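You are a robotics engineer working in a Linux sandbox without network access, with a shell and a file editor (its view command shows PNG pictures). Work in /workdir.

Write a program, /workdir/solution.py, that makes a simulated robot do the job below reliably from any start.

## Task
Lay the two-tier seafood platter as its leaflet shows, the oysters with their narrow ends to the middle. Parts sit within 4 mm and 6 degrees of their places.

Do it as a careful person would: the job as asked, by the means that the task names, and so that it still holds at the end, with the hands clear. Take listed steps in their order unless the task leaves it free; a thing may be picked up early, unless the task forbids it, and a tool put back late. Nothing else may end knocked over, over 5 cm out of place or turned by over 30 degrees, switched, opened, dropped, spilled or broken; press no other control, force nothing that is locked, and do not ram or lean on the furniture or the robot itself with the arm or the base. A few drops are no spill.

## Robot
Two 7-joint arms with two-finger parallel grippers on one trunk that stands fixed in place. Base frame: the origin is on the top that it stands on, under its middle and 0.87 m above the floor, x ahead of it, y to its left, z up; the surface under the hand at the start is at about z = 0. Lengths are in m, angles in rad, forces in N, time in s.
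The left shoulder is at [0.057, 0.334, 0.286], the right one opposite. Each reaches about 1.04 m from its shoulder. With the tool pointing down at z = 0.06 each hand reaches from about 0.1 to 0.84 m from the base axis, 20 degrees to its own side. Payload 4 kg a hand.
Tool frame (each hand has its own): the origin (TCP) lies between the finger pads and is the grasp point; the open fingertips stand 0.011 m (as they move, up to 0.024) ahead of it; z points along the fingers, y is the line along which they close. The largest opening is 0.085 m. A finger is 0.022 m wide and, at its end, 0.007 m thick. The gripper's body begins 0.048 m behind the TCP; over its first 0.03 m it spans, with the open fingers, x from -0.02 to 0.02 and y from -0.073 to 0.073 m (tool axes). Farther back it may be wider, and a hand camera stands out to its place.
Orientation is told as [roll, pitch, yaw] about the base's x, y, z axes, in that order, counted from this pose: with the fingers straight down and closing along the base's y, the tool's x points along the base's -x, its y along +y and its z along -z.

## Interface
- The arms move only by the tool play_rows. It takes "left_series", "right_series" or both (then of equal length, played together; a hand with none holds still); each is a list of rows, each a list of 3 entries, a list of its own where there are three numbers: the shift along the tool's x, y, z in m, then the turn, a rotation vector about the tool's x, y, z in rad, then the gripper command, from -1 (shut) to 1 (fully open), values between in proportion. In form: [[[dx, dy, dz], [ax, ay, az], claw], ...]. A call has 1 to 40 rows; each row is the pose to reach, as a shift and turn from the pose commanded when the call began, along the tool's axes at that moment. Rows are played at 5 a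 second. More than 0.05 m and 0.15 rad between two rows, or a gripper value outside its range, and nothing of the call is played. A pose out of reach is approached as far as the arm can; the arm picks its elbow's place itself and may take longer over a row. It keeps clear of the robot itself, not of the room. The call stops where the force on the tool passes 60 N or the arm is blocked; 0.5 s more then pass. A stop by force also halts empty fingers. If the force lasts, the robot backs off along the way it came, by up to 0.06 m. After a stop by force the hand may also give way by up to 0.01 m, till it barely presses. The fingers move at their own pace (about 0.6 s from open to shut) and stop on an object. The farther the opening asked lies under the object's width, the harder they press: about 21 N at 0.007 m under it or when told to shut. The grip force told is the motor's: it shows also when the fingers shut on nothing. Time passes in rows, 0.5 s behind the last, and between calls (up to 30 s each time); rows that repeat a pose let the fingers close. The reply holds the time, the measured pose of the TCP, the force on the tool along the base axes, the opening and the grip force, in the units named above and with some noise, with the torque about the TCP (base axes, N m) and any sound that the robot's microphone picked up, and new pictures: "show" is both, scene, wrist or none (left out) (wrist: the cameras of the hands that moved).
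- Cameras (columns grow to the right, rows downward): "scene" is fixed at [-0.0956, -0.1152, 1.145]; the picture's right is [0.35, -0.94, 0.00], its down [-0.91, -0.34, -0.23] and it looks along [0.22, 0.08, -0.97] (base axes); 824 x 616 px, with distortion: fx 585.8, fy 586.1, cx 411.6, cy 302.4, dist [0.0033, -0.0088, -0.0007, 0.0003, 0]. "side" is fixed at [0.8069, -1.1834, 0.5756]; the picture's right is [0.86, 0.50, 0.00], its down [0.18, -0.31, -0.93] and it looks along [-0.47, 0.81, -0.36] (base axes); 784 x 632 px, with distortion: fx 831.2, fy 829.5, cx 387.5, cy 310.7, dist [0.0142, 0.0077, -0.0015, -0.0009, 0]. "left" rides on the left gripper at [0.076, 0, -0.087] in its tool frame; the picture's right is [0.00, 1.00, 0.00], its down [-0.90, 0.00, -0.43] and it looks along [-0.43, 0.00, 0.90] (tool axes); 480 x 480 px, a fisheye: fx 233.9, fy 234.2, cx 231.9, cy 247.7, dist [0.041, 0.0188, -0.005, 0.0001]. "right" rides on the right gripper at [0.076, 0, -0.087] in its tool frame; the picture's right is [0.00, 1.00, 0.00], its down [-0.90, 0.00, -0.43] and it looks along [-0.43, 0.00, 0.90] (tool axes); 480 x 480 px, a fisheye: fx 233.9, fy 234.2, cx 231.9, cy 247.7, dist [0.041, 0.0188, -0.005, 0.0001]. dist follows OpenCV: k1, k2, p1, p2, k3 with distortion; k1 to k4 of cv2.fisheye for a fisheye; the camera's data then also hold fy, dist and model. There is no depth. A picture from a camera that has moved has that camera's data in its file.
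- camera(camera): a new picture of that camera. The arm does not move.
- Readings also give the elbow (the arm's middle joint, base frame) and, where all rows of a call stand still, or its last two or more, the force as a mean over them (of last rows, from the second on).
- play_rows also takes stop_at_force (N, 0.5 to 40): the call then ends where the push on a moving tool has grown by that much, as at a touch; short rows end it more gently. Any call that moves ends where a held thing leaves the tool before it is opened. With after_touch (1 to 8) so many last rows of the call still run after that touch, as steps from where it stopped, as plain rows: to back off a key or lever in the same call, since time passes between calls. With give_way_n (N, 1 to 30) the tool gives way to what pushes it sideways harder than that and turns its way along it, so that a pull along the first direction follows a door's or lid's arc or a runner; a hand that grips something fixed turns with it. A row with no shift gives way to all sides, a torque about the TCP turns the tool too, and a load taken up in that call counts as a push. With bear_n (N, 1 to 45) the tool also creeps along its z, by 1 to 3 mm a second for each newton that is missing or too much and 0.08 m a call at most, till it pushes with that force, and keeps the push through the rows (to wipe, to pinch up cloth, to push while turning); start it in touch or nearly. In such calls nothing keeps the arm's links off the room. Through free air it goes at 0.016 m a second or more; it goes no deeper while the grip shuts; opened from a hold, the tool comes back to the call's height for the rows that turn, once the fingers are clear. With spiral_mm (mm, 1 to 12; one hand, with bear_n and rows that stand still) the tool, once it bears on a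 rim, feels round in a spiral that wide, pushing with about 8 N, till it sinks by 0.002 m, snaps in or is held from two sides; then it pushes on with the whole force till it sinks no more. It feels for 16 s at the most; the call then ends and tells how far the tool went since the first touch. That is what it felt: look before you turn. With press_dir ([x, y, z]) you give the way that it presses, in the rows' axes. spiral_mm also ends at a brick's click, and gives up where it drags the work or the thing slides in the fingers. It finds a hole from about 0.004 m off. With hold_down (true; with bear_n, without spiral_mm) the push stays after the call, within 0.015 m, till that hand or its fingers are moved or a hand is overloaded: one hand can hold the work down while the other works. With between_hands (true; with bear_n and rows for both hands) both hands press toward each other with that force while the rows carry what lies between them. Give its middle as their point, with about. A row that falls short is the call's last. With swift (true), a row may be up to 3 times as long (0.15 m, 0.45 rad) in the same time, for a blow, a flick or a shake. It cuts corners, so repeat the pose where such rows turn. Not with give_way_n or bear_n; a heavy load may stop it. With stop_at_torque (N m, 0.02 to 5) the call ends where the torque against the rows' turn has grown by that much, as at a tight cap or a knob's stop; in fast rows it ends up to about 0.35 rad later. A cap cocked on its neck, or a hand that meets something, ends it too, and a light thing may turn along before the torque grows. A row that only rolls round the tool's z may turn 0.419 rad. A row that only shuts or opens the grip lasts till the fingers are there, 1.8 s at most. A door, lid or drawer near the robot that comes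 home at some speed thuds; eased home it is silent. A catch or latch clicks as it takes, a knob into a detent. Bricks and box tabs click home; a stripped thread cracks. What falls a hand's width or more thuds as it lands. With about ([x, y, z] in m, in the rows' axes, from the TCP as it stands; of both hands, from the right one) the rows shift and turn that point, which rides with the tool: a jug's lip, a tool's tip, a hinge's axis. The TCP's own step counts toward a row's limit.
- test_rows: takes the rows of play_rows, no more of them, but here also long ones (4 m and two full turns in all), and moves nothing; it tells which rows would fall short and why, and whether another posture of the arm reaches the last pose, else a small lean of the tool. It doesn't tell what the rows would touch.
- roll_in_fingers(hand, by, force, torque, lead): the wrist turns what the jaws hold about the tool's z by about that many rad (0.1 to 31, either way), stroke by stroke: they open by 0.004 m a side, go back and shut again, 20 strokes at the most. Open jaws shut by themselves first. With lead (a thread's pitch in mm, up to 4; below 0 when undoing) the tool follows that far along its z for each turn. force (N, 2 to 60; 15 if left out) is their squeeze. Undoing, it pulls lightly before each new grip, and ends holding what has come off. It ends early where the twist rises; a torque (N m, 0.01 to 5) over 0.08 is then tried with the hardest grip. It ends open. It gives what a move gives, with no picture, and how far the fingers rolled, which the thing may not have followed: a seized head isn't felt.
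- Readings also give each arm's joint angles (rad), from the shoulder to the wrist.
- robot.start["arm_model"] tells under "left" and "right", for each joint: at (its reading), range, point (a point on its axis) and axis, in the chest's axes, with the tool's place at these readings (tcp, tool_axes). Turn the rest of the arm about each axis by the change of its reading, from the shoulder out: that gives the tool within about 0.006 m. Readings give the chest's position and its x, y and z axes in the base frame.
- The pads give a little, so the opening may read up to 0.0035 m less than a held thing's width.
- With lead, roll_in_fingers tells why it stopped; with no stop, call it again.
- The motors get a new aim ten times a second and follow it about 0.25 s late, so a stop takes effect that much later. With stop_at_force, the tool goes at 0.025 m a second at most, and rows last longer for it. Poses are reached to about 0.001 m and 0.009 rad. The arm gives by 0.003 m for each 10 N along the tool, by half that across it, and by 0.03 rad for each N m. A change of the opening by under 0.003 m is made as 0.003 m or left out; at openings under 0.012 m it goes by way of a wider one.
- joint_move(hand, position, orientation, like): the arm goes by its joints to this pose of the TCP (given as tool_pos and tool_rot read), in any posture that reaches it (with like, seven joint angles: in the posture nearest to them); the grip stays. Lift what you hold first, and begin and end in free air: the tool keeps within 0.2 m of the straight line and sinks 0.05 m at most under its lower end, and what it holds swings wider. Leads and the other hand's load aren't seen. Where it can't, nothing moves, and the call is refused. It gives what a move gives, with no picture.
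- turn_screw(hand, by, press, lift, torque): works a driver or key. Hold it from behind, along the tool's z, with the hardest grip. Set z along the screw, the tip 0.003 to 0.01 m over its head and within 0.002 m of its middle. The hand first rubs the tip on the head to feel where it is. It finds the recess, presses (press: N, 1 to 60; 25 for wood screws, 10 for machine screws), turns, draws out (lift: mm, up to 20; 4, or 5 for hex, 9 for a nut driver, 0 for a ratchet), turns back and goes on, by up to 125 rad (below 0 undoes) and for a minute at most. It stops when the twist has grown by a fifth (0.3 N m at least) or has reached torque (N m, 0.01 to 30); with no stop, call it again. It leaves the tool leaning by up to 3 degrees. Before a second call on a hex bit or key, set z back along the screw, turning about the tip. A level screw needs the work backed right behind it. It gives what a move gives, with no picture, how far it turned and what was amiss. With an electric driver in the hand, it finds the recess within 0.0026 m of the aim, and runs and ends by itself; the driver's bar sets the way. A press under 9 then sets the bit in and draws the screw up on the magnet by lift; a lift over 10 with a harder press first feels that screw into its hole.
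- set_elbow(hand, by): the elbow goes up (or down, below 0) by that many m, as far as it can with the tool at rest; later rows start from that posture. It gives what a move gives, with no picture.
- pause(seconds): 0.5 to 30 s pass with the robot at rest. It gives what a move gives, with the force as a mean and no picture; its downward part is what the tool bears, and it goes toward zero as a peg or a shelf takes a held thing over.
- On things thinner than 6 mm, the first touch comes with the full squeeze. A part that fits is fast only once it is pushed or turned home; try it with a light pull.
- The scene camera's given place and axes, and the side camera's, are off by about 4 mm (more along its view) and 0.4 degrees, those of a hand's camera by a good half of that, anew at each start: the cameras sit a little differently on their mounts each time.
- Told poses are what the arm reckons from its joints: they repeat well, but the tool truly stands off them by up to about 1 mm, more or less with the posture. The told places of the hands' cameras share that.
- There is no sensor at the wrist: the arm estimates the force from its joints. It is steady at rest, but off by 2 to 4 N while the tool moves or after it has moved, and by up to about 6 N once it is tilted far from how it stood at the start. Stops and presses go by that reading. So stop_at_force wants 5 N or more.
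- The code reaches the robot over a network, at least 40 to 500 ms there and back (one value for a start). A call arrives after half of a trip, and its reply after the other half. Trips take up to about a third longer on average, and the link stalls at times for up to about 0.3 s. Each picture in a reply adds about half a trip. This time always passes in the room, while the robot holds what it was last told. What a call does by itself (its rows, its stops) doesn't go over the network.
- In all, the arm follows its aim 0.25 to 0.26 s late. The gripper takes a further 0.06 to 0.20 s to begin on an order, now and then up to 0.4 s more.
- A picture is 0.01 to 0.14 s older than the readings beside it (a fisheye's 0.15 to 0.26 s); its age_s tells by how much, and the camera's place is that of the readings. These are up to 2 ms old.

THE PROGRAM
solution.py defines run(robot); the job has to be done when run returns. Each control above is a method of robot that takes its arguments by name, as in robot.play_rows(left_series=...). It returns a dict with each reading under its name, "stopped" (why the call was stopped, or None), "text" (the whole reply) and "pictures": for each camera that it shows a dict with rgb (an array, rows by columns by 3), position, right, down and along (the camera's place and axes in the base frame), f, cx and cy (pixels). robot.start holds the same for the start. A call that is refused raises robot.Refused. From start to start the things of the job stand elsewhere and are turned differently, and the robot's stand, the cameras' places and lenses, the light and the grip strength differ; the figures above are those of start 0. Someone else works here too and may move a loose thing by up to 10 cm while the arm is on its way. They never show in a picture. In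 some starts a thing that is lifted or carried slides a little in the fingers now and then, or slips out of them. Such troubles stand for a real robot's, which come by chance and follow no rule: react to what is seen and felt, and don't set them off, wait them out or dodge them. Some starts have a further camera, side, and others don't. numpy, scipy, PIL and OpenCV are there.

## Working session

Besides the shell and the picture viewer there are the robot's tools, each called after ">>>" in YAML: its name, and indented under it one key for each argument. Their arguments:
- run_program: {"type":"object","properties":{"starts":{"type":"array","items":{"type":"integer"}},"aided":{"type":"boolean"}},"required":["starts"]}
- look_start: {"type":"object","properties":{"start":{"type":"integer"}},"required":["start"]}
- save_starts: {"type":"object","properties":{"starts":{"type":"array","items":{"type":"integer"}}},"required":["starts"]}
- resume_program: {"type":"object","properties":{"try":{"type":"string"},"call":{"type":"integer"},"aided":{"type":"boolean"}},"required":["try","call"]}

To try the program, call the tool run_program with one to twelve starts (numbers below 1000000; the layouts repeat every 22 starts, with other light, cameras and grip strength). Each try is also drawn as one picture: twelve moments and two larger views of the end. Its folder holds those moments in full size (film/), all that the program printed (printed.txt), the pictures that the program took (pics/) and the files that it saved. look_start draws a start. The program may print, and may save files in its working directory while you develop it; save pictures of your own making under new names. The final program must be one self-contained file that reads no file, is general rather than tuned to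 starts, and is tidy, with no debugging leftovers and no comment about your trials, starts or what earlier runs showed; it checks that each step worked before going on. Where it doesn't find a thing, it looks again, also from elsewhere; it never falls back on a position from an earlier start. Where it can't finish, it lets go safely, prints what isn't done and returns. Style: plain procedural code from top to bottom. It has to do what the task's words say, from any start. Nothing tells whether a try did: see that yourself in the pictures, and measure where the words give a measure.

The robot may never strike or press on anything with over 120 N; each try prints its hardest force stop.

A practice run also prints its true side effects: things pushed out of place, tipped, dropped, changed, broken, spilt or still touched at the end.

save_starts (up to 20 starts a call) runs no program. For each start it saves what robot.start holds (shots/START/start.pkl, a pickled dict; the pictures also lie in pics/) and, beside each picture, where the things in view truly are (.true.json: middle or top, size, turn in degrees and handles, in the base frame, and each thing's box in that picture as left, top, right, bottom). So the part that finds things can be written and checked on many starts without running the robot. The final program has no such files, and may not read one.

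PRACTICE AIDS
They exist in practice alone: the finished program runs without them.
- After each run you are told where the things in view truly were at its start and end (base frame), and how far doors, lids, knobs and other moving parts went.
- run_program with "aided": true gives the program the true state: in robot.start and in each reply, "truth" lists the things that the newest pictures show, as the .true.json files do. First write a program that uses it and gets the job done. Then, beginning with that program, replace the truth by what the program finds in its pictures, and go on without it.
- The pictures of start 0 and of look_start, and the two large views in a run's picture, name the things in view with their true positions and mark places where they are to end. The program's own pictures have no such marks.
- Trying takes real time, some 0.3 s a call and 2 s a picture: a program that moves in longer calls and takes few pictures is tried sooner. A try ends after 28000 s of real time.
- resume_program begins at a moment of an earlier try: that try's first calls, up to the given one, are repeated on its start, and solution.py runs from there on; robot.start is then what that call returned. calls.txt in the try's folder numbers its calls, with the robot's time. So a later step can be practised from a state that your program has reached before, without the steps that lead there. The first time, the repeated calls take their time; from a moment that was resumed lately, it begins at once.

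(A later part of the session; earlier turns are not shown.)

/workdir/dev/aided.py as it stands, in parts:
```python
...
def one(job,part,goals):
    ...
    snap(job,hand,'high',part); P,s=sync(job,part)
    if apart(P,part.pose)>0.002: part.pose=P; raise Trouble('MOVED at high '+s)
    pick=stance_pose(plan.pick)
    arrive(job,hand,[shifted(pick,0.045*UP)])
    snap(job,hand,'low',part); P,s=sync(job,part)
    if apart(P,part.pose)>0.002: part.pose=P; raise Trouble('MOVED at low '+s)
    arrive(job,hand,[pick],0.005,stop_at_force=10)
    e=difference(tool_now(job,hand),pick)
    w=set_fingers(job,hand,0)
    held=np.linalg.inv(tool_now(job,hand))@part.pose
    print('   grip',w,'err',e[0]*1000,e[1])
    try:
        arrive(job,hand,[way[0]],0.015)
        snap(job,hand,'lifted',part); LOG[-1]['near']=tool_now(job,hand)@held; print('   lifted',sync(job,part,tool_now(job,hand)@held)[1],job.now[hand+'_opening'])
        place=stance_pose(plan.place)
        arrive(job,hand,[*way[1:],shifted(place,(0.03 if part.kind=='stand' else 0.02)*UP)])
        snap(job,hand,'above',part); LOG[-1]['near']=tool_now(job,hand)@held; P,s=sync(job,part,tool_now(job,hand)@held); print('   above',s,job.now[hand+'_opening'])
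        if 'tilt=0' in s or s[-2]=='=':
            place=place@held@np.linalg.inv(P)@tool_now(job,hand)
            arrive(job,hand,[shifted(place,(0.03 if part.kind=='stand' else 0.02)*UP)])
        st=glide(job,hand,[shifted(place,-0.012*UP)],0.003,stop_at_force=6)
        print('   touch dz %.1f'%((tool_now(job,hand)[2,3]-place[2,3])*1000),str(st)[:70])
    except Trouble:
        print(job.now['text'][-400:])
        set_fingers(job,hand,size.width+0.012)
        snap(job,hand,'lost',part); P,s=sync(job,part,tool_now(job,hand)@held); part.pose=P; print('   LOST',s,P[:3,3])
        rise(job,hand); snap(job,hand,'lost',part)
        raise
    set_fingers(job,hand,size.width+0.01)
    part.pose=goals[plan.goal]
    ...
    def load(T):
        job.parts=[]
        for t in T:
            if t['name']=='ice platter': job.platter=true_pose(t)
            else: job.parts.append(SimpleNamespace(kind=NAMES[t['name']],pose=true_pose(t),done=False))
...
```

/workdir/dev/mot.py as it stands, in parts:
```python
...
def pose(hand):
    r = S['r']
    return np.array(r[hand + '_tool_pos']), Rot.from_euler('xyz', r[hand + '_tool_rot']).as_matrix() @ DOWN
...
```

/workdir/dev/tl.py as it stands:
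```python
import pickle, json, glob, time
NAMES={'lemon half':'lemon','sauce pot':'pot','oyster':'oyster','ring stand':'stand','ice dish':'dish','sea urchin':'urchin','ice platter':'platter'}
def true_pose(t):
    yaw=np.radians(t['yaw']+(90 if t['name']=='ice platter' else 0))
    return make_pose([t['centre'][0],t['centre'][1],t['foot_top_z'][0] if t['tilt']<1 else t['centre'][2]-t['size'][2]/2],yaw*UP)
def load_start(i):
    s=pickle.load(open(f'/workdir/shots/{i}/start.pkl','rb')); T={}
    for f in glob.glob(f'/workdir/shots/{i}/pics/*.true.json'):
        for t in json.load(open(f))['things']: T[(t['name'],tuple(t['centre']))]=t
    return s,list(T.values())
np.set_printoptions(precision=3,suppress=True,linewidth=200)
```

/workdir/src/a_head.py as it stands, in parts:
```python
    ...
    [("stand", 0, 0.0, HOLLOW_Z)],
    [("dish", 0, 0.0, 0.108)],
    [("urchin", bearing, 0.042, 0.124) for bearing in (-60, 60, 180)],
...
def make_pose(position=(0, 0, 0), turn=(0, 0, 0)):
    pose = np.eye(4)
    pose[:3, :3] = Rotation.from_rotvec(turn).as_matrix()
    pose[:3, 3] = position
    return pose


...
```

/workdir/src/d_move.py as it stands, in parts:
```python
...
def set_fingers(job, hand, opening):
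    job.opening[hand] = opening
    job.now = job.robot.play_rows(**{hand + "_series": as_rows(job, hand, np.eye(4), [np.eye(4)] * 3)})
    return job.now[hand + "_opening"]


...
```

```bash
cd /workdir; grep -E 'TROUBLE|LOST|short' runs/007_start*/printed.txt | cut -c1-500; grep -E 'lifted|touch' runs/007_start0/printed.txt | cut -c1-60 | paste - - | head -11| sed 's/stopped.*//' ; python3 - <<'E'
import pickle
for s in (0,9):
    L=pickle.load(open(f'/workdir/runs/007_start{s}/log.pkl','rb'))
    print([(p['kind'][0],p['read'][p['cam']+'_gripper_force']) for p in L if p['tag']=='lifted'])
    print([t for t in L[-1]['truth'] if 'urch' in t['name']][0])
E
```

```text
runs/007_start9/printed.txt:oyster left pick [ 0.242  0.267  0.037  3.019 -0.262] place [ 0.265 -0.109  0.049 -0.297 -0.262] cost 2.2 dq 0.08 left hand would fall short: row 12, 13 (row 12: the arm would meet the robot's body; short by 0.003 m and 0.227 rad; another posture of the arm reaches the last pose) t 294.8
   lifted d=[ 0.7 -0.2 -0.3] yaw=0.0 tilt=1 0.0467	   touch dz 0.5 
   lifted d=[-0.1 -0.1  0.1] yaw=0.1 tilt=0 0.0467	   touch dz 0.7 
   lifted d=[0.5 0.9 0.7] yaw=0.0 tilt=1 0.0473	   touch dz 0.4 
   lifted d=[-0.1  0.5  0.1] yaw=0.0 tilt=0 0.0476	   touch dz -0.2 
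   lifted d=[-0.3  0.3  0. ] yaw=0.5 tilt=0 0.0481	   touch dz 0.2 
   lifted d=[-0.1  0.6 -0.4] yaw=-0.1 tilt=0 0.0481	   touch dz 0.1 
   lifted d=[-0.3  0.1 -0.4] yaw=0.0 tilt=0 0.0481	   touch dz -0.5 
   lifted d=[-0.2  0.7  0.1] yaw=0.6 tilt=1 0.0481	   touch dz 0.9 
   lifted d=[-0.2 -0.2 -0.1] yaw=-1.0 tilt=1 0.0481	   touch dz 0.4 
   lifted d=[-0.4  0.6 -0.4] yaw=-0.0 tilt=0 0.0481	   touch dz 0.0 
   lifted d=[ 1.1 -0.7 -0.8] yaw=-0.5 tilt=0 0.0064	   touch dz 0.0 
[('l', 20.5), ('l', 20.2), ('p', 20.5), ('p', 20.8), ('o', 21.1), ('o', 21.0), ('o', 21.3), ('o', 20.8), ('o', 20.5), ('o', 20.8), ('s', 20.6), ('d', 17.1), ('u', 20.0), ('u', 19.0), ('u', 20.2)]
{'name': 'sea urchin', 'centre': [0.317, 0.049, 0.138], 'size': [0.048, 0.048, 0.027], 'yaw': -92.0, 'tilt': 0, 'foot_top_z': [0.124, 0.151]}
[('p', 23.9), ('p', 23.7), ('l', 23.9), ('l', 23.6), ('o', 23.7), ('o', 23.8), ('o', 23.7), ('o', 23.8), ('o', 23.5), ('o', 24.0), ('s', 23.8), ('d', 21.6), ('u', 21.9), ('u', 19.6), ('u', 22.8)]
{'name': 'sea urchin', 'centre': [0.397, -0.107, 0.138], 'size': [0.048, 0.048, 0.027], 'yaw': -88.0, 'tilt': 0, 'foot_top_z': [0.124, 0.151]}
```

View /workdir/runs/007_start9/film.png

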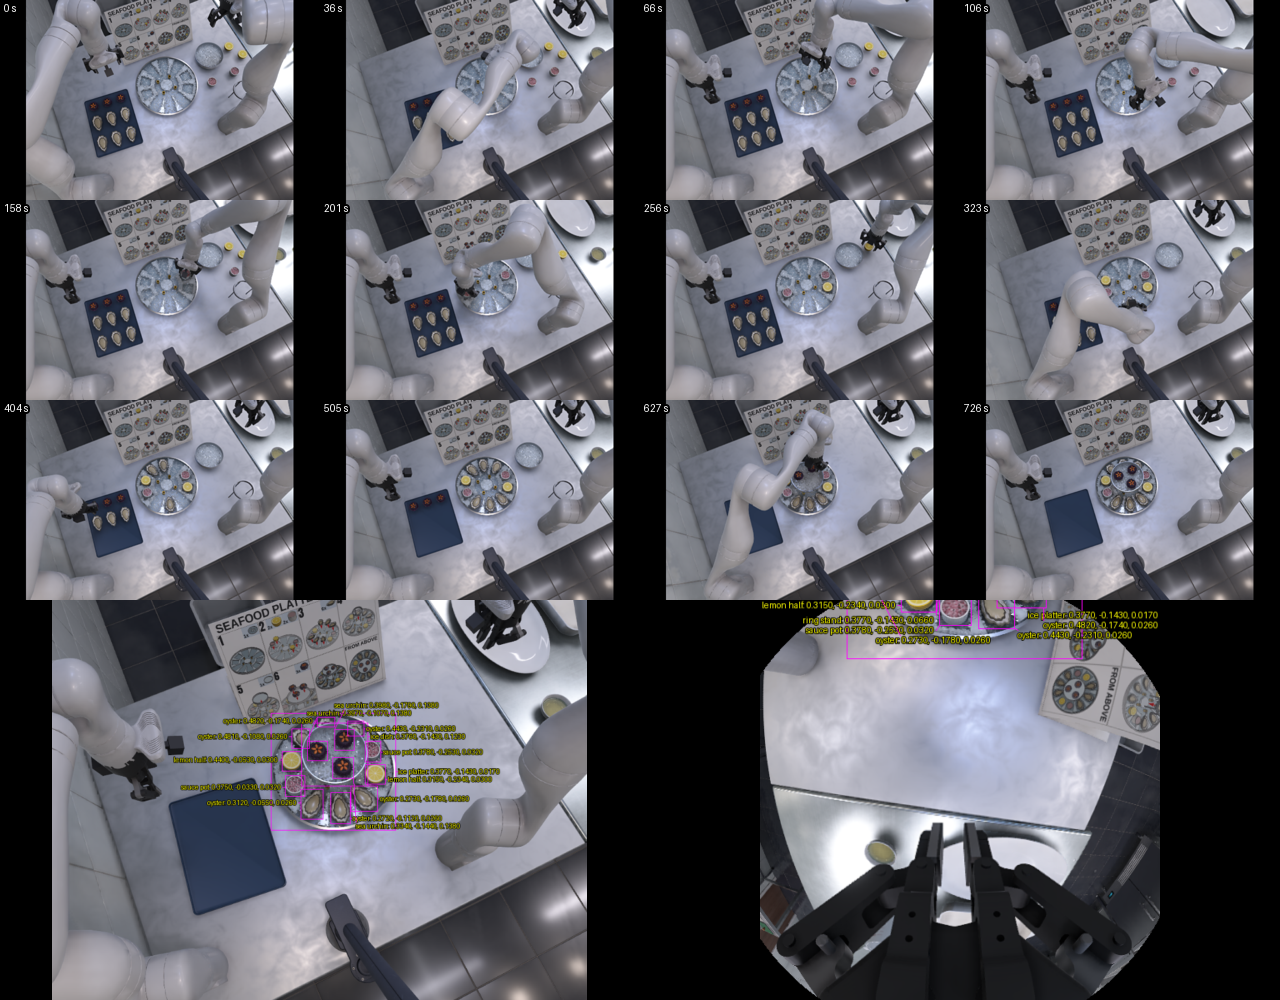

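```bash
cd /workdir; ls -l --time-style=full-iso runs/007_start*/log.pkl runs/007_start*/solution.py runs/007_start*/pics/000_left.png; python3 - <<'E'
import re
p='/workdir/src/a_head.py'; s=open(p).read()
s=s.replace('[("dish", 0, 0.0, 0.108)]','[("dish", 0, 0.0, 0.106)]')
open(p,'w').write(s)
p='/workdir/dev/aided.py'; s=open(p).read()
s=s.replace("w=set_fingers(job,hand,0)","w=set_fingers(job,hand,{'urchin':0.041,'lemon':0.0425,'oyster':0.043,'pot':0.042}.get(part.kind,0)); w=(w,job.now[hand+'_gripper_force'])")
s=s.replace("str(st)[:70])","bool(st),job.now[hand+'_wrist_force'])")
open(p,'w').write(s)
E
cat src/a_head.py src/c_plan.py src/d_move.py dev/tl.py dev/aided.py > solution.py
cat >> solution.py <<'E'
_out=[]
def print(*a): _out.append(' '.join(map(str,a))); open('out.txt','w').write('\n'.join(_out)+'\n')
E
```

```text
-rw-r--r-- 1 agent agent 37780316 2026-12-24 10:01:38.516787554 +0000 runs/007_start0/log.pkl
-rw-r--r-- 1 agent agent   386454 1970-01-01 00:00:00.000000000 +0000 runs/007_start0/pics/000_left.png
-rw-r--r-- 1 agent agent    30429 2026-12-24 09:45:35.094027425 +0000 runs/007_start0/solution.py
-rw-r--r-- 1 agent agent 36397793 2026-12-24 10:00:24.688784440 +0000 runs/007_start9/log.pkl
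-rw-r--r-- 1 agent agent   362902 1970-01-01 00:00:00.000000000 +0000 runs/007_start9/pics/000_left.png
-rw-r--r-- 1 agent agent    30429 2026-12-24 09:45:37.117178712 +0000 runs/007_start9/solution.py
```

>>> run_program:
  starts: [5,10,11,18]
  aided: true

```text
start 5: the program ran to its end; ended at 801 s after 344 calls; force stops 0; side effects: none; picture: runs/008_start5/film.png
truly, at the start (base frame, m): ice platter middle [0.336, 0.058, 0.017], turned -92.0 degrees; ring stand middle [0.092, -0.106, 0.05], turned 4.0 degrees; ice dish middle [0.492, -0.259, 0.017], turned -91.0 degrees; sauce pot middle [0.412, -0.387, 0.016], turned -139.0 degrees; oyster middle [0.257, 0.478, 0.014], turned -12.0 degrees; oyster middle [0.243, 0.408, 0.014], turned -7.0 degrees; oyster middle [0.228, 0.337, 0.014], turned -17.0 degrees; lemon half middle [0.03, -0.225, 0.014], turned 89.0 degrees; sauce pot middle [0.279, -0.243, 0.016], turned -155.0 degrees; oyster middle [0.359, 0.457, 0.014], turned -12.0 degrees; oyster middle [0.344, 0.386, 0.014], turned -7.0 degrees; oyster middle [0.33, 0.316, 0.014], turned -17.0 degrees; lemon half middle [0.182, -0.318, 0.014], turned -35.0 degrees; sea urchin middle [0.45, 0.438, 0.018], turned -102.0 degrees; sea urchin middle [0.435, 0.367, 0.018], turned -102.0 degrees; sea urchin middle [0.42, 0.297, 0.018], turned -102.0 degrees
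truly, at the end (base frame, m): ice platter middle [0.336, 0.058, 0.017], turned -92.0 degrees; ring stand middle [0.336, 0.059, 0.066], turned -3.0 degrees; ice dish middle [0.337, 0.059, 0.123], turned -91.0 degrees; sauce pot middle [0.34, 0.168, 0.032], turned -137.0 degrees; oyster middle [0.438, 0.021, 0.026], turned -21.0 degrees; oyster middle [0.398, -0.033, 0.026], turned -56.0 degrees; oyster middle [0.23, 0.027, 0.026], turned -164.0 degrees; lemon half middle [0.268, -0.03, 0.03], turned 133.0 degrees; sauce pot middle [0.332, -0.051, 0.032], turned -152.0 degrees; oyster middle [0.274, 0.149, 0.026], turned 124.0 degrees; oyster middle [0.441, 0.089, 0.026], turned 16.0 degrees; oyster middle [0.233, 0.095, 0.026], turned 160.0 degrees; lemon half middle [0.403, 0.144, 0.03], turned -31.0 degrees; sea urchin middle [0.293, 0.06, 0.138], turned -92.0 degrees; sea urchin middle [0.357, 0.02, 0.138], turned -92.0 degrees; sea urchin middle [0.359, 0.094, 0.138], turned -92.0 degrees

start 10: the program ran to its end; ended at 846 s after 329 calls; force stops 0; side effects: none; picture: runs/008_start10/film.png
truly, at the start (base frame, m): ice platter middle [0.37, 0.05, 0.017], turned -90.0 degrees; ring stand middle [0.107, -0.208, 0.05], turned -169.0 degrees; ice dish middle [0.524, -0.314, 0.017], turned 68.0 degrees; sauce pot middle [0.311, -0.275, 0.016], turned 59.0 degrees; oyster middle [0.243, 0.441, 0.014], turned 13.0 degrees; oyster middle [0.26, 0.371, 0.014], turned 18.0 degrees; oyster middle [0.276, 0.3, 0.014], turned 8.0 degrees; lemon half middle [0.332, -0.176, 0.014], turned -72.0 degrees; sauce pot middle [0.463, -0.156, 0.016], turned -16.0 degrees; oyster middle [0.344, 0.465, 0.014], turned 13.0 degrees; oyster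 middle [0.361, 0.395, 0.014], turned 18.0 degrees; oyster middle [0.378, 0.325, 0.014], turned 8.0 degrees; lemon half middle [0.23, -0.31, 0.014], turned -65.0 degrees; sea urchin middle [0.434, 0.486, 0.018], turned -77.0 degrees; sea urchin middle [0.451, 0.416, 0.018], turned -77.0 degrees; sea urchin middle [0.468, 0.346, 0.018], turned -77.0 degrees
truly, at the end (base frame, m): ice platter middle [0.37, 0.05, 0.017], turned -90.0 degrees; ring stand middle [0.37, 0.05, 0.066], turned -180.0 degrees; ice dish middle [0.37, 0.05, 0.123], turned 75.0 degrees; sauce pot middle [0.37, -0.06, 0.032], turned 61.0 degrees; oyster middle [0.266, 0.085, 0.026], turned 162.0 degrees; oyster middle [0.475, 0.016, 0.026], turned -19.0 degrees; oyster middle [0.475, 0.085, 0.026], turned 17.0 degrees; lemon half middle [0.305, -0.04, 0.03], turned -75.0 degrees; sauce pot middle [0.37, 0.16, 0.032], turned -15.0 degrees; oyster middle [0.266, 0.016, 0.026], turned -162.0 degrees; oyster middle [0.434, -0.039, 0.026], turned -54.0 degrees; oyster middle [0.304, 0.139, 0.026], turned 126.0 degrees; lemon half middle [0.436, 0.14, 0.03], turned -60.0 degrees; sea urchin middle [0.328, 0.05, 0.138], turned -91.0 degrees; sea urchin middle [0.391, 0.014, 0.138], turned -91.0 degrees; sea urchin middle [0.39, 0.087, 0.138], turned -90.0 degrees

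start 11: the program ran to its end; ended at 823 s after 349 calls; force stops 0; side effects: none; picture: runs/008_start11/film.png
truly, at the start (base frame, m): ice platter middle [0.354, 0.017, 0.017], turned -90.0 degrees; ring stand middle [0.378, -0.211, 0.05], turned -90.0 degrees; ice dish middle [0.59, -0.286, 0.017], turned 19.0 degrees; sauce pot middle [0.251, -0.247, 0.016], turned -171.0 degrees; oyster middle [0.261, 0.416, 0.014], turned 2.0 degrees; oyster middle [0.263, 0.344, 0.014], turned 7.0 degrees; oyster middle [0.265, 0.272, 0.014], turned -3.0 degrees; lemon half middle [0.157, -0.393, 0.014], turned -71.0 degrees; sauce pot middle [0.281, -0.447, 0.016], turned -136.0 degrees; oyster middle [0.365, 0.419, 0.014], turned 2.0 degrees; oyster middle [0.367, 0.347, 0.014], turned 7.0 degrees; oyster middle [0.369, 0.275, 0.014], turned -3.0 degrees; lemon half middle [0.465, -0.455, 0.014], turned -178.0 degrees; sea urchin middle [0.457, 0.422, 0.018], turned -88.0 degrees; sea urchin middle [0.459, 0.35, 0.018], turned -88.0 degrees; sea urchin middle [0.462, 0.278, 0.018], turned -88.0 degrees
truly, at the end (base frame, m): ice platter middle [0.354, 0.017, 0.017], turned -90.0 degrees; ring stand middle [0.354, 0.017, 0.066], turned -91.0 degrees; ice dish middle [0.353, 0.018, 0.123], turned 15.0 degrees; sauce pot middle [0.354, 0.127, 0.032], turned -180.0 degrees; oyster middle [0.25, 0.05, 0.026], turned 162.0 degrees; oyster middle [0.458, -0.017, 0.026], turned -18.0 degrees; oyster middle [0.458, 0.051, 0.026], turned 18.0 degrees; lemon half middle [0.29, -0.072, 0.03], turned 0.0 degrees; sauce pot middle [0.354, -0.092, 0.032], turned -135.0 degrees; oyster middle [0.289, 0.107, 0.026], turned 126.0 degrees; oyster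 middle [0.251, -0.017, 0.026], turned -162.0 degrees; oyster middle [0.419, -0.071, 0.026], turned -54.0 degrees; lemon half middle [0.418, 0.107, 0.03], turned 165.0 degrees; sea urchin middle [0.374, -0.019, 0.138], turned -90.0 degrees; sea urchin middle [0.375, 0.053, 0.138], turned -89.0 degrees; sea urchin middle [0.312, 0.017, 0.138], turned -90.0 degrees

start 18: the program ran to its end; ended at 757 s after 329 calls; force stops 0; side effects: none; picture: runs/008_start18/film.png
truly, at the start (base frame, m): ice platter middle [0.355, 0.062, 0.017], turned -89.0 degrees; ring stand middle [0.366, -0.224, 0.05], turned -96.0 degrees; ice dish middle [0.541, -0.215, 0.017], turned 177.0 degrees; sauce pot middle [0.333, -0.345, 0.016], turned 169.0 degrees; oyster middle [0.258, 0.434, 0.014], turned 2.0 degrees; oyster middle [0.26, 0.362, 0.014], turned 7.0 degrees; oyster middle [0.262, 0.29, 0.014], turned -3.0 degrees; lemon half middle [0.12, -0.099, 0.014], turned -104.0 degrees; sauce pot middle [0.27, -0.435, 0.016], turned -7.0 degrees; oyster middle [0.362, 0.437, 0.014], turned 2.0 degrees; oyster middle [0.364, 0.365, 0.014], turned 7.0 degrees; oyster middle [0.366, 0.293, 0.014], turned -3.0 degrees; lemon half middle [0.169, -0.312, 0.014], turned -127.0 degrees; sea urchin middle [0.455, 0.439, 0.018], turned -88.0 degrees; sea urchin middle [0.457, 0.367, 0.018], turned -88.0 degrees; sea urchin middle [0.459, 0.295, 0.018], turned -88.0 degrees
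truly, at the end (base frame, m): ice platter middle [0.355, 0.062, 0.017], turned -89.0 degrees; ring stand middle [0.355, 0.062, 0.066], turned -89.0 degrees; ice dish middle [0.355, 0.063, 0.123], turned -179.0 degrees; sauce pot middle [0.357, -0.048, 0.032], turned -179.0 degrees; oyster middle [0.25, 0.094, 0.026], turned 163.0 degrees; oyster middle [0.422, -0.026, 0.026], turned -54.0 degrees; oyster middle [0.461, 0.03, 0.026], turned -16.0 degrees; lemon half middle [0.419, 0.152, 0.03], turned -74.0 degrees; sauce pot middle [0.353, 0.172, 0.032], turned -14.0 degrees; oyster middle [0.289, 0.15, 0.026], turned 127.0 degrees; oyster middle [0.459, 0.097, 0.026], turned 19.0 degrees; oyster middle [0.25, 0.026, 0.026], turned -160.0 degrees; lemon half middle [0.292, -0.028, 0.03], turned -134.0 degrees; sea urchin middle [0.376, 0.026, 0.138], turned -90.0 degrees; sea urchin middle [0.375, 0.099, 0.138], turned -89.0 degrees; sea urchin middle [0.313, 0.061, 0.138], turned -89.0 degrees
```

```bash
cd /workdir; ls -l --time-style=full-iso runs/008_start*/log.pkl runs/008_start*/solution.py | awk '{print $7,$9}'; grep -E 'TROUBLE|LOST|short' runs/008_start*/out.txt | cut -c1-400; for s in 5 10 11 18; do echo == $s; grep -E '^   (grip|lifted|above)' runs/008_start$s/out.txt | sed 's/err.*//' | tr -d '\n' | sed 's/   grip/\n/g' | python3 -c "
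import sys,re
o=[]
for l in sys.stdin:
    if not l.strip(): continue
    ds=[abs(float(x)) for m in re.findall(r'd=\[([^]]*)\]',l) for x in m.split()]+[abs(float(x)) for x in re.findall(r'(?:yaw|tilt)=([-0-9.]+)',l)]
    o.append(l.split(')')[0].split(',')[1].strip())
    if max(ds+[0])>2.1: print(l.strip())
print(' '.join(o))
"; done
```

```text
10:22:12.332839594 runs/008_start10/log.pkl
10:04:06.507572210 runs/008_start10/solution.py
10:22:09.068839456 runs/008_start11/log.pkl
10:04:06.269291679 runs/008_start11/solution.py
10:20:47.340836009 runs/008_start18/log.pkl
10:04:04.379961538 runs/008_start18/solution.py
10:21:39.260838199 runs/008_start5/log.pkl
10:04:07.789991047 runs/008_start5/solution.py
runs/008_start10/out.txt:oyster left pick [0.249 0.442 0.036 0.227 0.14 ] place [ 0.259  0.086  0.048 -3.456  0.14 ] cost 1.6 dq 0.06 left hand would fall short: row 11, 12, 13 (row 11: joint 6, 7 at its end (1 is at the shoulder); short by 0.024 m and 2.426 rad; another posture of the arm reaches the last pose) t 366.5
runs/008_start11/out.txt:oyster left pick [0.267 0.416 0.036 0.035 0.14 ] place [ 0.243  0.053  0.048 -3.456  0.14 ] cost 1.3 dq 0.08 left hand would fall short: row 12, 13 (row 12: joint 6, 7 at its end (1 is at the shoulder); short by 0.021 m and 2.304 rad; another posture of the arm reaches the last pose) t 371.4
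runs/008_start11/out.txt:TROUBLE MOVED at low d=[ 11. -89.   0.] yaw=-6.0 tilt=0
runs/008_start11/out.txt:   LOST d=[ 21.3 -18.6 -70. ] yaw=30.0 tilt=0 [0.292 0.309 0.004]
runs/008_start11/out.txt:TROUBLE stopped in row 7 (left hand): the held thing left the tool; the commanded pose is now the measured one
runs/008_start18/out.txt:oyster left pick [0.264 0.434 0.036 0.035 0.14 ] place [ 0.244  0.096  0.048 -3.438  0.14 ] cost 1.2 dq 0.06 left hand would fall short: row 12, 13 (row 12: joint 6, 7 at its end (1 is at the shoulder); short by 0.02 m and 2.112 rad; another posture of the arm reaches the last pose) t 368.6
runs/008_start5/out.txt:   LOST d=[  1.    1.4 -20. ] yaw=-0.3 tilt=0 [0.407 0.144 0.016]
runs/008_start5/out.txt:TROUBLE the right hand fell short
== 5
(0.0029, 32.2)    lifted d=[-3.4 -1.8 -0.2] yaw=3.1 tilt=1 0.0029   above d=[-4.2 -1.7 -1.9] yaw=2.7 tilt=0 0.0029
13.0 14.7 14.0 16.1 14.4 14.4 14.9 14.7 15.0 14.5 14.8 35.9 32.2 10.8 10.8 11.5
== 10
9.4 11.4 10.3 13.1 11.2 10.9 11.2 11.4 11.5 11.3 22.3 21.2 8.3 8.9 8.1
== 11
(0.0477, 9.5)    lifted d=[0.  0.5 1.2] yaw=0.1 tilt=0 0.0477   above d=[-1.3  0.8 -0.4] yaw=-2.8 tilt=3 0.0477
(0.0481, 7.7)    lifted d=[ 0.4  0.8 -0.1] yaw=0.2 tilt=1 0.0481   above d=[-1.6  1.3 -1. ] yaw=-0.6 tilt=4 0.0481
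(0.0032, 18.1)    lifted d=[ 4.6 -1.9 -2.7] yaw=-3.5 tilt=2 0.0032   above d=[ 4.9 -2.1 -2.5] yaw=-3.2 tilt=2 0.0032
9.5 11.2 9.7 8.1 7.9 8.4 9.2 7.7 8.9 9.0 8.9 21.4 18.1 7.3 7.1 7.3
== 18
(0.0063, 25.1)    lifted d=[ 0.1 -1.6  0. ] yaw=-0.5 tilt=1 0.0063   above d=[ 0.  -1.6 -3.4] yaw=-0.2 tilt=0 0.0063
(0.003, 21.8)    lifted d=[-2.6 -5.  -2.3] yaw=-3.1 tilt=2 0.0033   above d=[-1.9 -3.9 -2.3] yaw=-3.1 tilt=2 0.0033
10.2 12.6 11.2 10.9 9.9 10.7 10.3 10.4 10.0 10.2 25.1 21.8 9.1 9.5 9.3
```

```bash
cd /workdir; grep -B14 'fell short' runs/008_start5/out.txt | grep -E 'lemon|joint|above' | cut -c1-220; cat > src/b_cam.py <<'E'
# ----------------------------------------------------------------- cameras

def make_view(picture, correction):
    """A picture with its camera's pose, corrected by what is known of the mount."""
    told = make_pose(picture["position"])
    axes = np.array([picture["right"], picture["down"], picture["along"]]).T
    told[:3, :3] = Rotation.from_matrix(axes).as_matrix()
    rgb = picture["rgb"].astype(np.float32)
    return SimpleNamespace(told=told, pose=told @ correction, rgb=rgb, dist=picture["dist"],
                           fisheye=picture["model"] == "fisheye", focal=[picture["f"], picture["fy"]],
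                           centre=[picture["cx"], picture["cy"]])


def project(view, points):
    x, y, z = np.moveaxis((points - view.pose[:3, 3]) @ view.pose[:3, :3], -1, 0)
    if view.fisheye:
        radius = np.hypot(x, y) + 1e-9
        angle = np.minimum(np.arctan2(radius, z), 1.6)
        scale = angle * np.polyval([*view.dist[::-1], 1], angle ** 2) / radius
        u, v = x * scale, y * scale
    else:
        k1, k2, p1, p2, k3 = view.dist
        x, y = np.clip([x, y] / np.maximum(z, 1e-3), -1.3, 1.3)
        square = x * x + y * y
        scale = np.polyval([k3, k2, k1, 1], square)
        u = x * scale + 2 * p1 * x * y + p2 * (square + 2 * x * x)
        v = y * scale + 2 * p2 * x * y + p1 * (square + 2 * y * y)
    return np.stack([u, v], -1) * view.focal + view.centre


def sample(image, pixels):
    flat = pixels.reshape(-1, pixels.shape[-2], 2).astype(np.float32)
    values = cv2.remap(image, flat, None, cv2.INTER_LINEAR)
    return values.reshape(pixels.shape[:-1] + image.shape[2:])


E
cat >> dev/tl.py <<'E'
def load_log(d):
    L=pickle.load(open(f'/workdir/runs/{d}/log.pkl','rb'))
    for p in L: p['rgb']=cv2.imdecode(p['rgb'],1)
    return L
def truth_near(p,kind=None,near=None):
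    kind=kind or p['kind']; near=p['near'] if near is None else near
    t=min((t for t in p['truth'] if NAMES[t['name']]==kind),key=lambda t:np.linalg.norm(true_pose(t)[:3,3]-near[:3,3]))
    return true_pose(t)
def patch(view,pose,z,hx,hy,res,img=None):
    a=-np.arange(-hx,hx,res)-res/2; b=-np.arange(-hy,hy,res)-res/2
    X=np.stack(np.broadcast_arrays(a[:,None],b[None,:],z),-1)
    uv=project(view,X@pose[:3,:3].T+pose[:3,3]).astype(np.float32)
    return cv2.remap(view.rgb if img is None else img,uv,None,cv2.INTER_CUBIC)
def sheet(ims,n,name='a'):
    ims=[np.clip(i,0,255).astype(np.uint8) for i in ims]
    ims=[np.dstack([i]*3) if i.ndim==2 else i for i in ims]
    ims+=[ims[0]*0]*(-len(ims)%n)
    cv2.imwrite(f'/workdir/tmp/{name}.png',np.vstack([np.hstack(ims[k:k+n]) for k in range(0,len(ims),n)])[:,:,::-1])
RUNS=['007_start0','007_start9','008_start5','008_start10','008_start11','008_start18']
E
cat > tmp/v1.py <<'E'
for f in ('src/a_head.py','src/b_cam.py','dev/tl.py'): exec(open(f).read())
ims=[]
for d in RUNS[2:5]:
    L=load_log(d)
    for p in [p for p in L if p['kind']=='oyster' and p['tag']=='low'][-6:]+[p for p in L if p['kind']=='oyster' and p['tag']=='above'][:2]:
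        v=make_view(p,np.eye(4)); ims.append(patch(v,truth_near(p),0.018,0.048,0.032,0.0003))
sheet(ims,8)
E
python3 tmp/v1.py
```

```text
lemon right pick [ 0.187 -0.322  0.036 -0.611  0.576] place [ 0.409  0.141  0.052 -0.559  0.576] cost 1.3 dq 0.02 every row is in reach t 186.9
right_joint angles: [0.379, 1.131, -0.658, 1.105, 0.035, 1.171, 1.812]
right joints allow a turn about the tool's z of: [5.411, -1.745]
```

View /workdir/tmp/a.png

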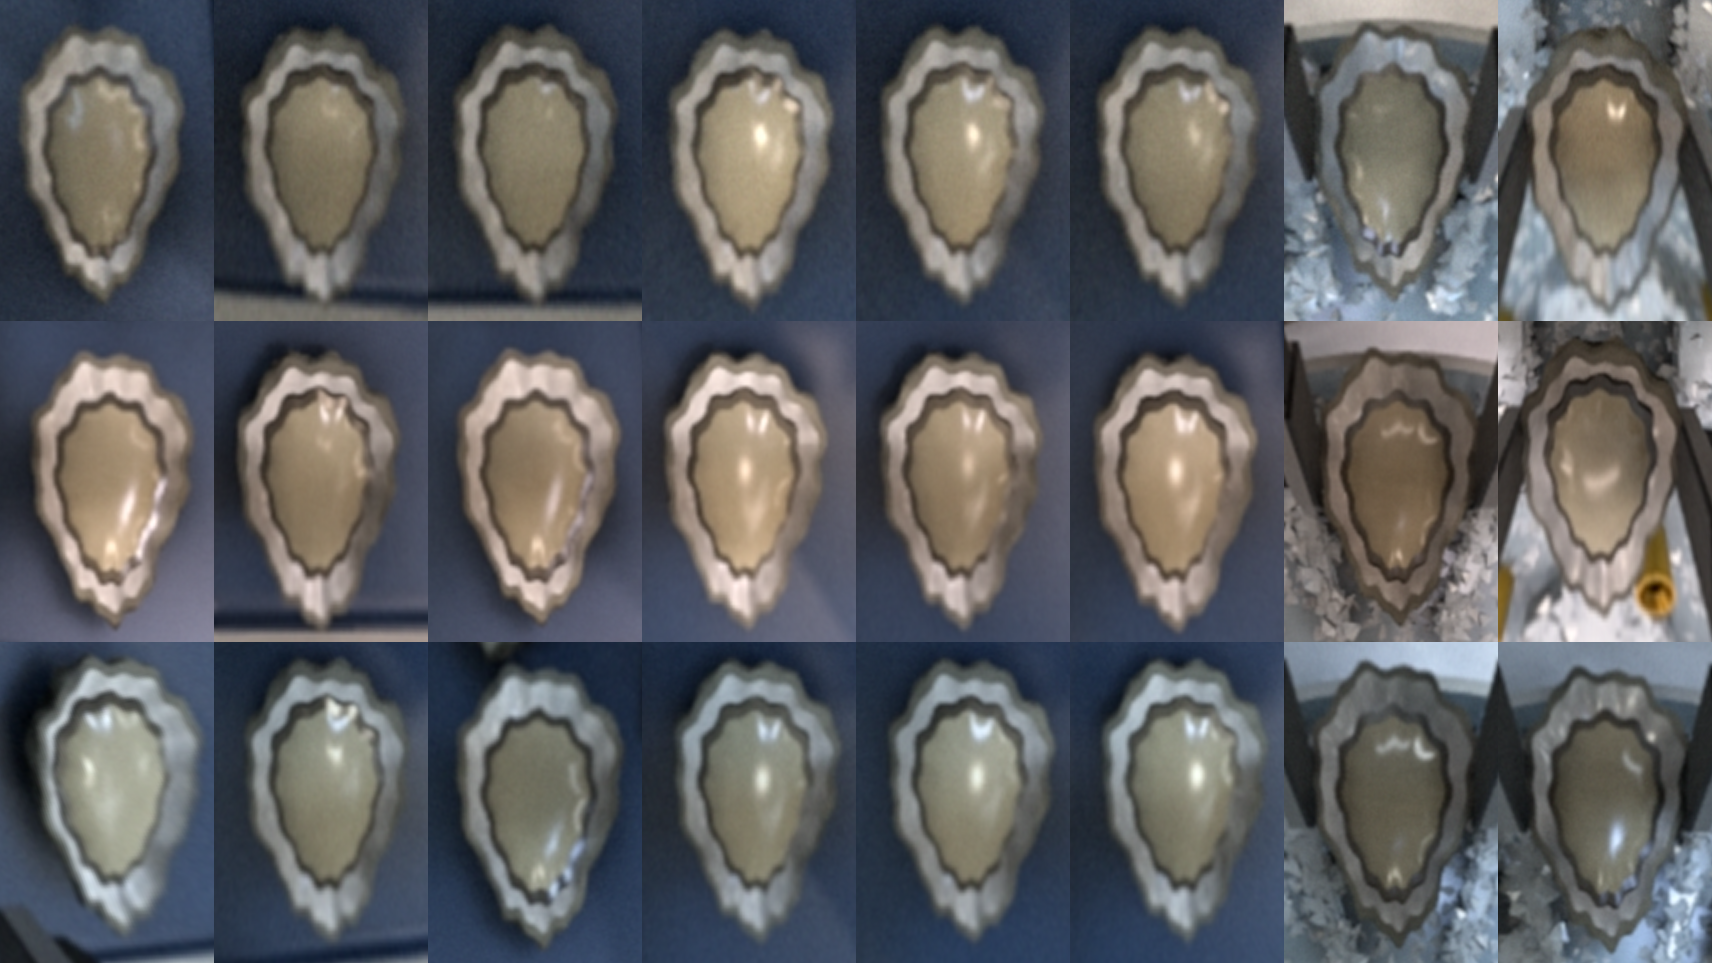

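```bash
cd /workdir && ls . src dev tmp runs && cat src/a_head.py src/b_cam.py
```

```text
.:
dev
pics
runs
shots
solution.py
src
start0
tmp

dev:
aided.py
base.py
ex1.py
ex2.py
ex3.py
kin.py
mot.py
tl.py

runs:
003_start10
004_start9
005_start11
006_start11
006_start18
007_start0
007_start9
008_start10
008_start11
008_start18
008_start5

src:
a_head.py
b_cam.py
c_plan.py
d_move.py

tmp:
Z.npy
a.png
k.py
m0.png
m12.png
m18.png
m6.png
mont.py
o.py
o1
o2
pl.py
st.py
v1.py
"""Lay the two-tier seafood platter in the order of its leaflet.

Lengths are in metres and angles in radians. A pose is a 4 x 4 matrix in the
base frame. A part's own frame has its origin in the middle of its underside.
A stance is a tool pose with level jaws, written as [x, y, z, yaw, pitch].
"""
from types import SimpleNamespace

import cv2
import numpy as np
from scipy.optimize import least_squares
from scipy.spatial.transform import Rotation

HANDS = ("right", "left")
UP = np.array([0.0, 0.0, 1.0])

# radius, height: the part's size; folds: how many turns of it look the same;
# width: the opening when it is held; grip_z: the height at which the pads
# meet it; tip_z: how low the fingertips may reach beside it.
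KINDS = {
    "lemon": SimpleNamespace(radius=0.025, height=0.028, folds=24, hand="right",
                             width=0.047, grip_z=0.026, tip_z=0.012),
    "pot": SimpleNamespace(radius=0.024, height=0.031, folds=24, hand="right",
                           width=0.047, grip_z=0.024, tip_z=0.012),
    "oyster": SimpleNamespace(radius=0.040, height=0.020, folds=1, hand="left",
                              width=0.048, grip_z=0.017, tip_z=0.010),
    "stand": SimpleNamespace(radius=0.051, height=0.100, folds=4, hand="right",
                             width=0.007, grip_z=0.095, tip_z=0.074),
    "dish": SimpleNamespace(radius=0.078, height=0.034, folds=24, hand="right",
                            width=0.004, grip_z=0.028, tip_z=0.019),
    "urchin": SimpleNamespace(radius=0.024, height=0.027, folds=5, hand="left",
                              width=0.044, grip_z=0.014, tip_z=0.006),
}
PLATTER_RADIUS, PLATTER_RIM_Z = 0.161, 0.030
HOLLOW_Z, RIDGE_Z = 0.016, 0.024
SOCKET_RADIUS, SOCKET_Z = 0.0075, 0.034
LEG_CIRCLE = 0.048
LEG_ANGLES = np.radians([45, 135, 225, 315])

# The leaflet's steps: kind, bearing in degrees (0 is away from the robot,
# 90 is to its left), distance from the platter's middle, height.
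LEAFLET = [
    [("lemon", 234, 0.110, HOLLOW_Z), ("lemon", 54, 0.110, HOLLOW_Z),
     ("pot", 270, 0.110, HOLLOW_Z), ("pot", 90, 0.110, HOLLOW_Z)],
    [("oyster", bearing, 0.110, HOLLOW_Z) for bearing in (-54, -18, 18, 126, 162, 198)],
    [("stand", 0, 0.0, HOLLOW_Z)],
    [("dish", 0, 0.0, 0.106)],
    [("urchin", bearing, 0.042, 0.124) for bearing in (-60, 60, 180)],
]


# ---------------------------------------------------------------- geometry

def wrap(angle, period=2 * np.pi):
    return (angle + period / 2) % period - period / 2


def make_pose(position=(0, 0, 0), turn=(0, 0, 0)):
    pose = np.eye(4)
    pose[:3, :3] = Rotation.from_rotvec(turn).as_matrix()
    pose[:3, 3] = position
    return pose


def shifted(pose, shift):
    return make_pose(shift) @ pose


def yaw_of(pose):
    return np.arctan2(pose[1, 0], pose[0, 0])


def tilt_of(pose):
    return np.arccos(np.clip(pose[2, 2], -1, 1))


def apart(a, b):
    """The horizontal distance between two poses."""
    return np.linalg.norm(a[:2, 3] - b[:2, 3])


def transform(pose, points):
    return points @ np.swapaxes(pose[..., :3, :3], -1, -2) + pose[..., None, :3, 3]


def polar(radius, angle, z):
    return np.stack(np.broadcast_arrays(radius * np.cos(angle), radius * np.sin(angle), z), -1)


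def circle(radius, z, count):
    return polar(radius, np.arange(count) * 2 * np.pi / count, z)


def stance_pose(stance):
    stance = np.asarray(stance, float)
    turns = Rotation.from_euler("ZY", stance[..., 3:].reshape(-1, 2)).as_matrix()
    pose = np.zeros(stance.shape[:-1] + (4, 4))
    pose[..., :3, :3] = turns.reshape(stance.shape[:-1] + (3, 3)) * [-1, 1, -1]
    pose[..., :3, 3] = stance[..., :3]
    pose[..., 3, 3] = 1
    return pose


def at_height(stance, z):
    stance = np.array(stance, float)
    stance[..., 2] = z
    return stance


# ----------------------------------------------------------------- cameras

def make_view(picture, correction):
    """A picture with its camera's pose, corrected by what is known of the mount."""
    told = make_pose(picture["position"])
    axes = np.array([picture["right"], picture["down"], picture["along"]]).T
    told[:3, :3] = Rotation.from_matrix(axes).as_matrix()
    rgb = picture["rgb"].astype(np.float32)
    return SimpleNamespace(told=told, pose=told @ correction, rgb=rgb, dist=picture["dist"],
                           fisheye=picture["model"] == "fisheye", focal=[picture["f"], picture["fy"]],
                           centre=[picture["cx"], picture["cy"]])


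def project(view, points):
    x, y, z = np.moveaxis((points - view.pose[:3, 3]) @ view.pose[:3, :3], -1, 0)
    if view.fisheye:
        radius = np.hypot(x, y) + 1e-9
        angle = np.minimum(np.arctan2(radius, z), 1.6)
        scale = angle * np.polyval([*view.dist[::-1], 1], angle ** 2) / radius
        u, v = x * scale, y * scale
    else:
        k1, k2, p1, p2, k3 = view.dist
        x, y = np.clip([x, y] / np.maximum(z, 1e-3), -1.3, 1.3)
        square = x * x + y * y
        scale = np.polyval([k3, k2, k1, 1], square)
        u = x * scale + 2 * p1 * x * y + p2 * (square + 2 * x * x)
        v = y * scale + 2 * p2 * x * y + p1 * (square + 2 * y * y)
    return np.stack([u, v], -1) * view.focal + view.centre


def sample(image, pixels):
    flat = pixels.reshape(-1, pixels.shape[-2], 2).astype(np.float32)
    values = cv2.remap(image, flat, None, cv2.INTER_LINEAR)
    return values.reshape(pixels.shape[:-1] + image.shape[2:])
```

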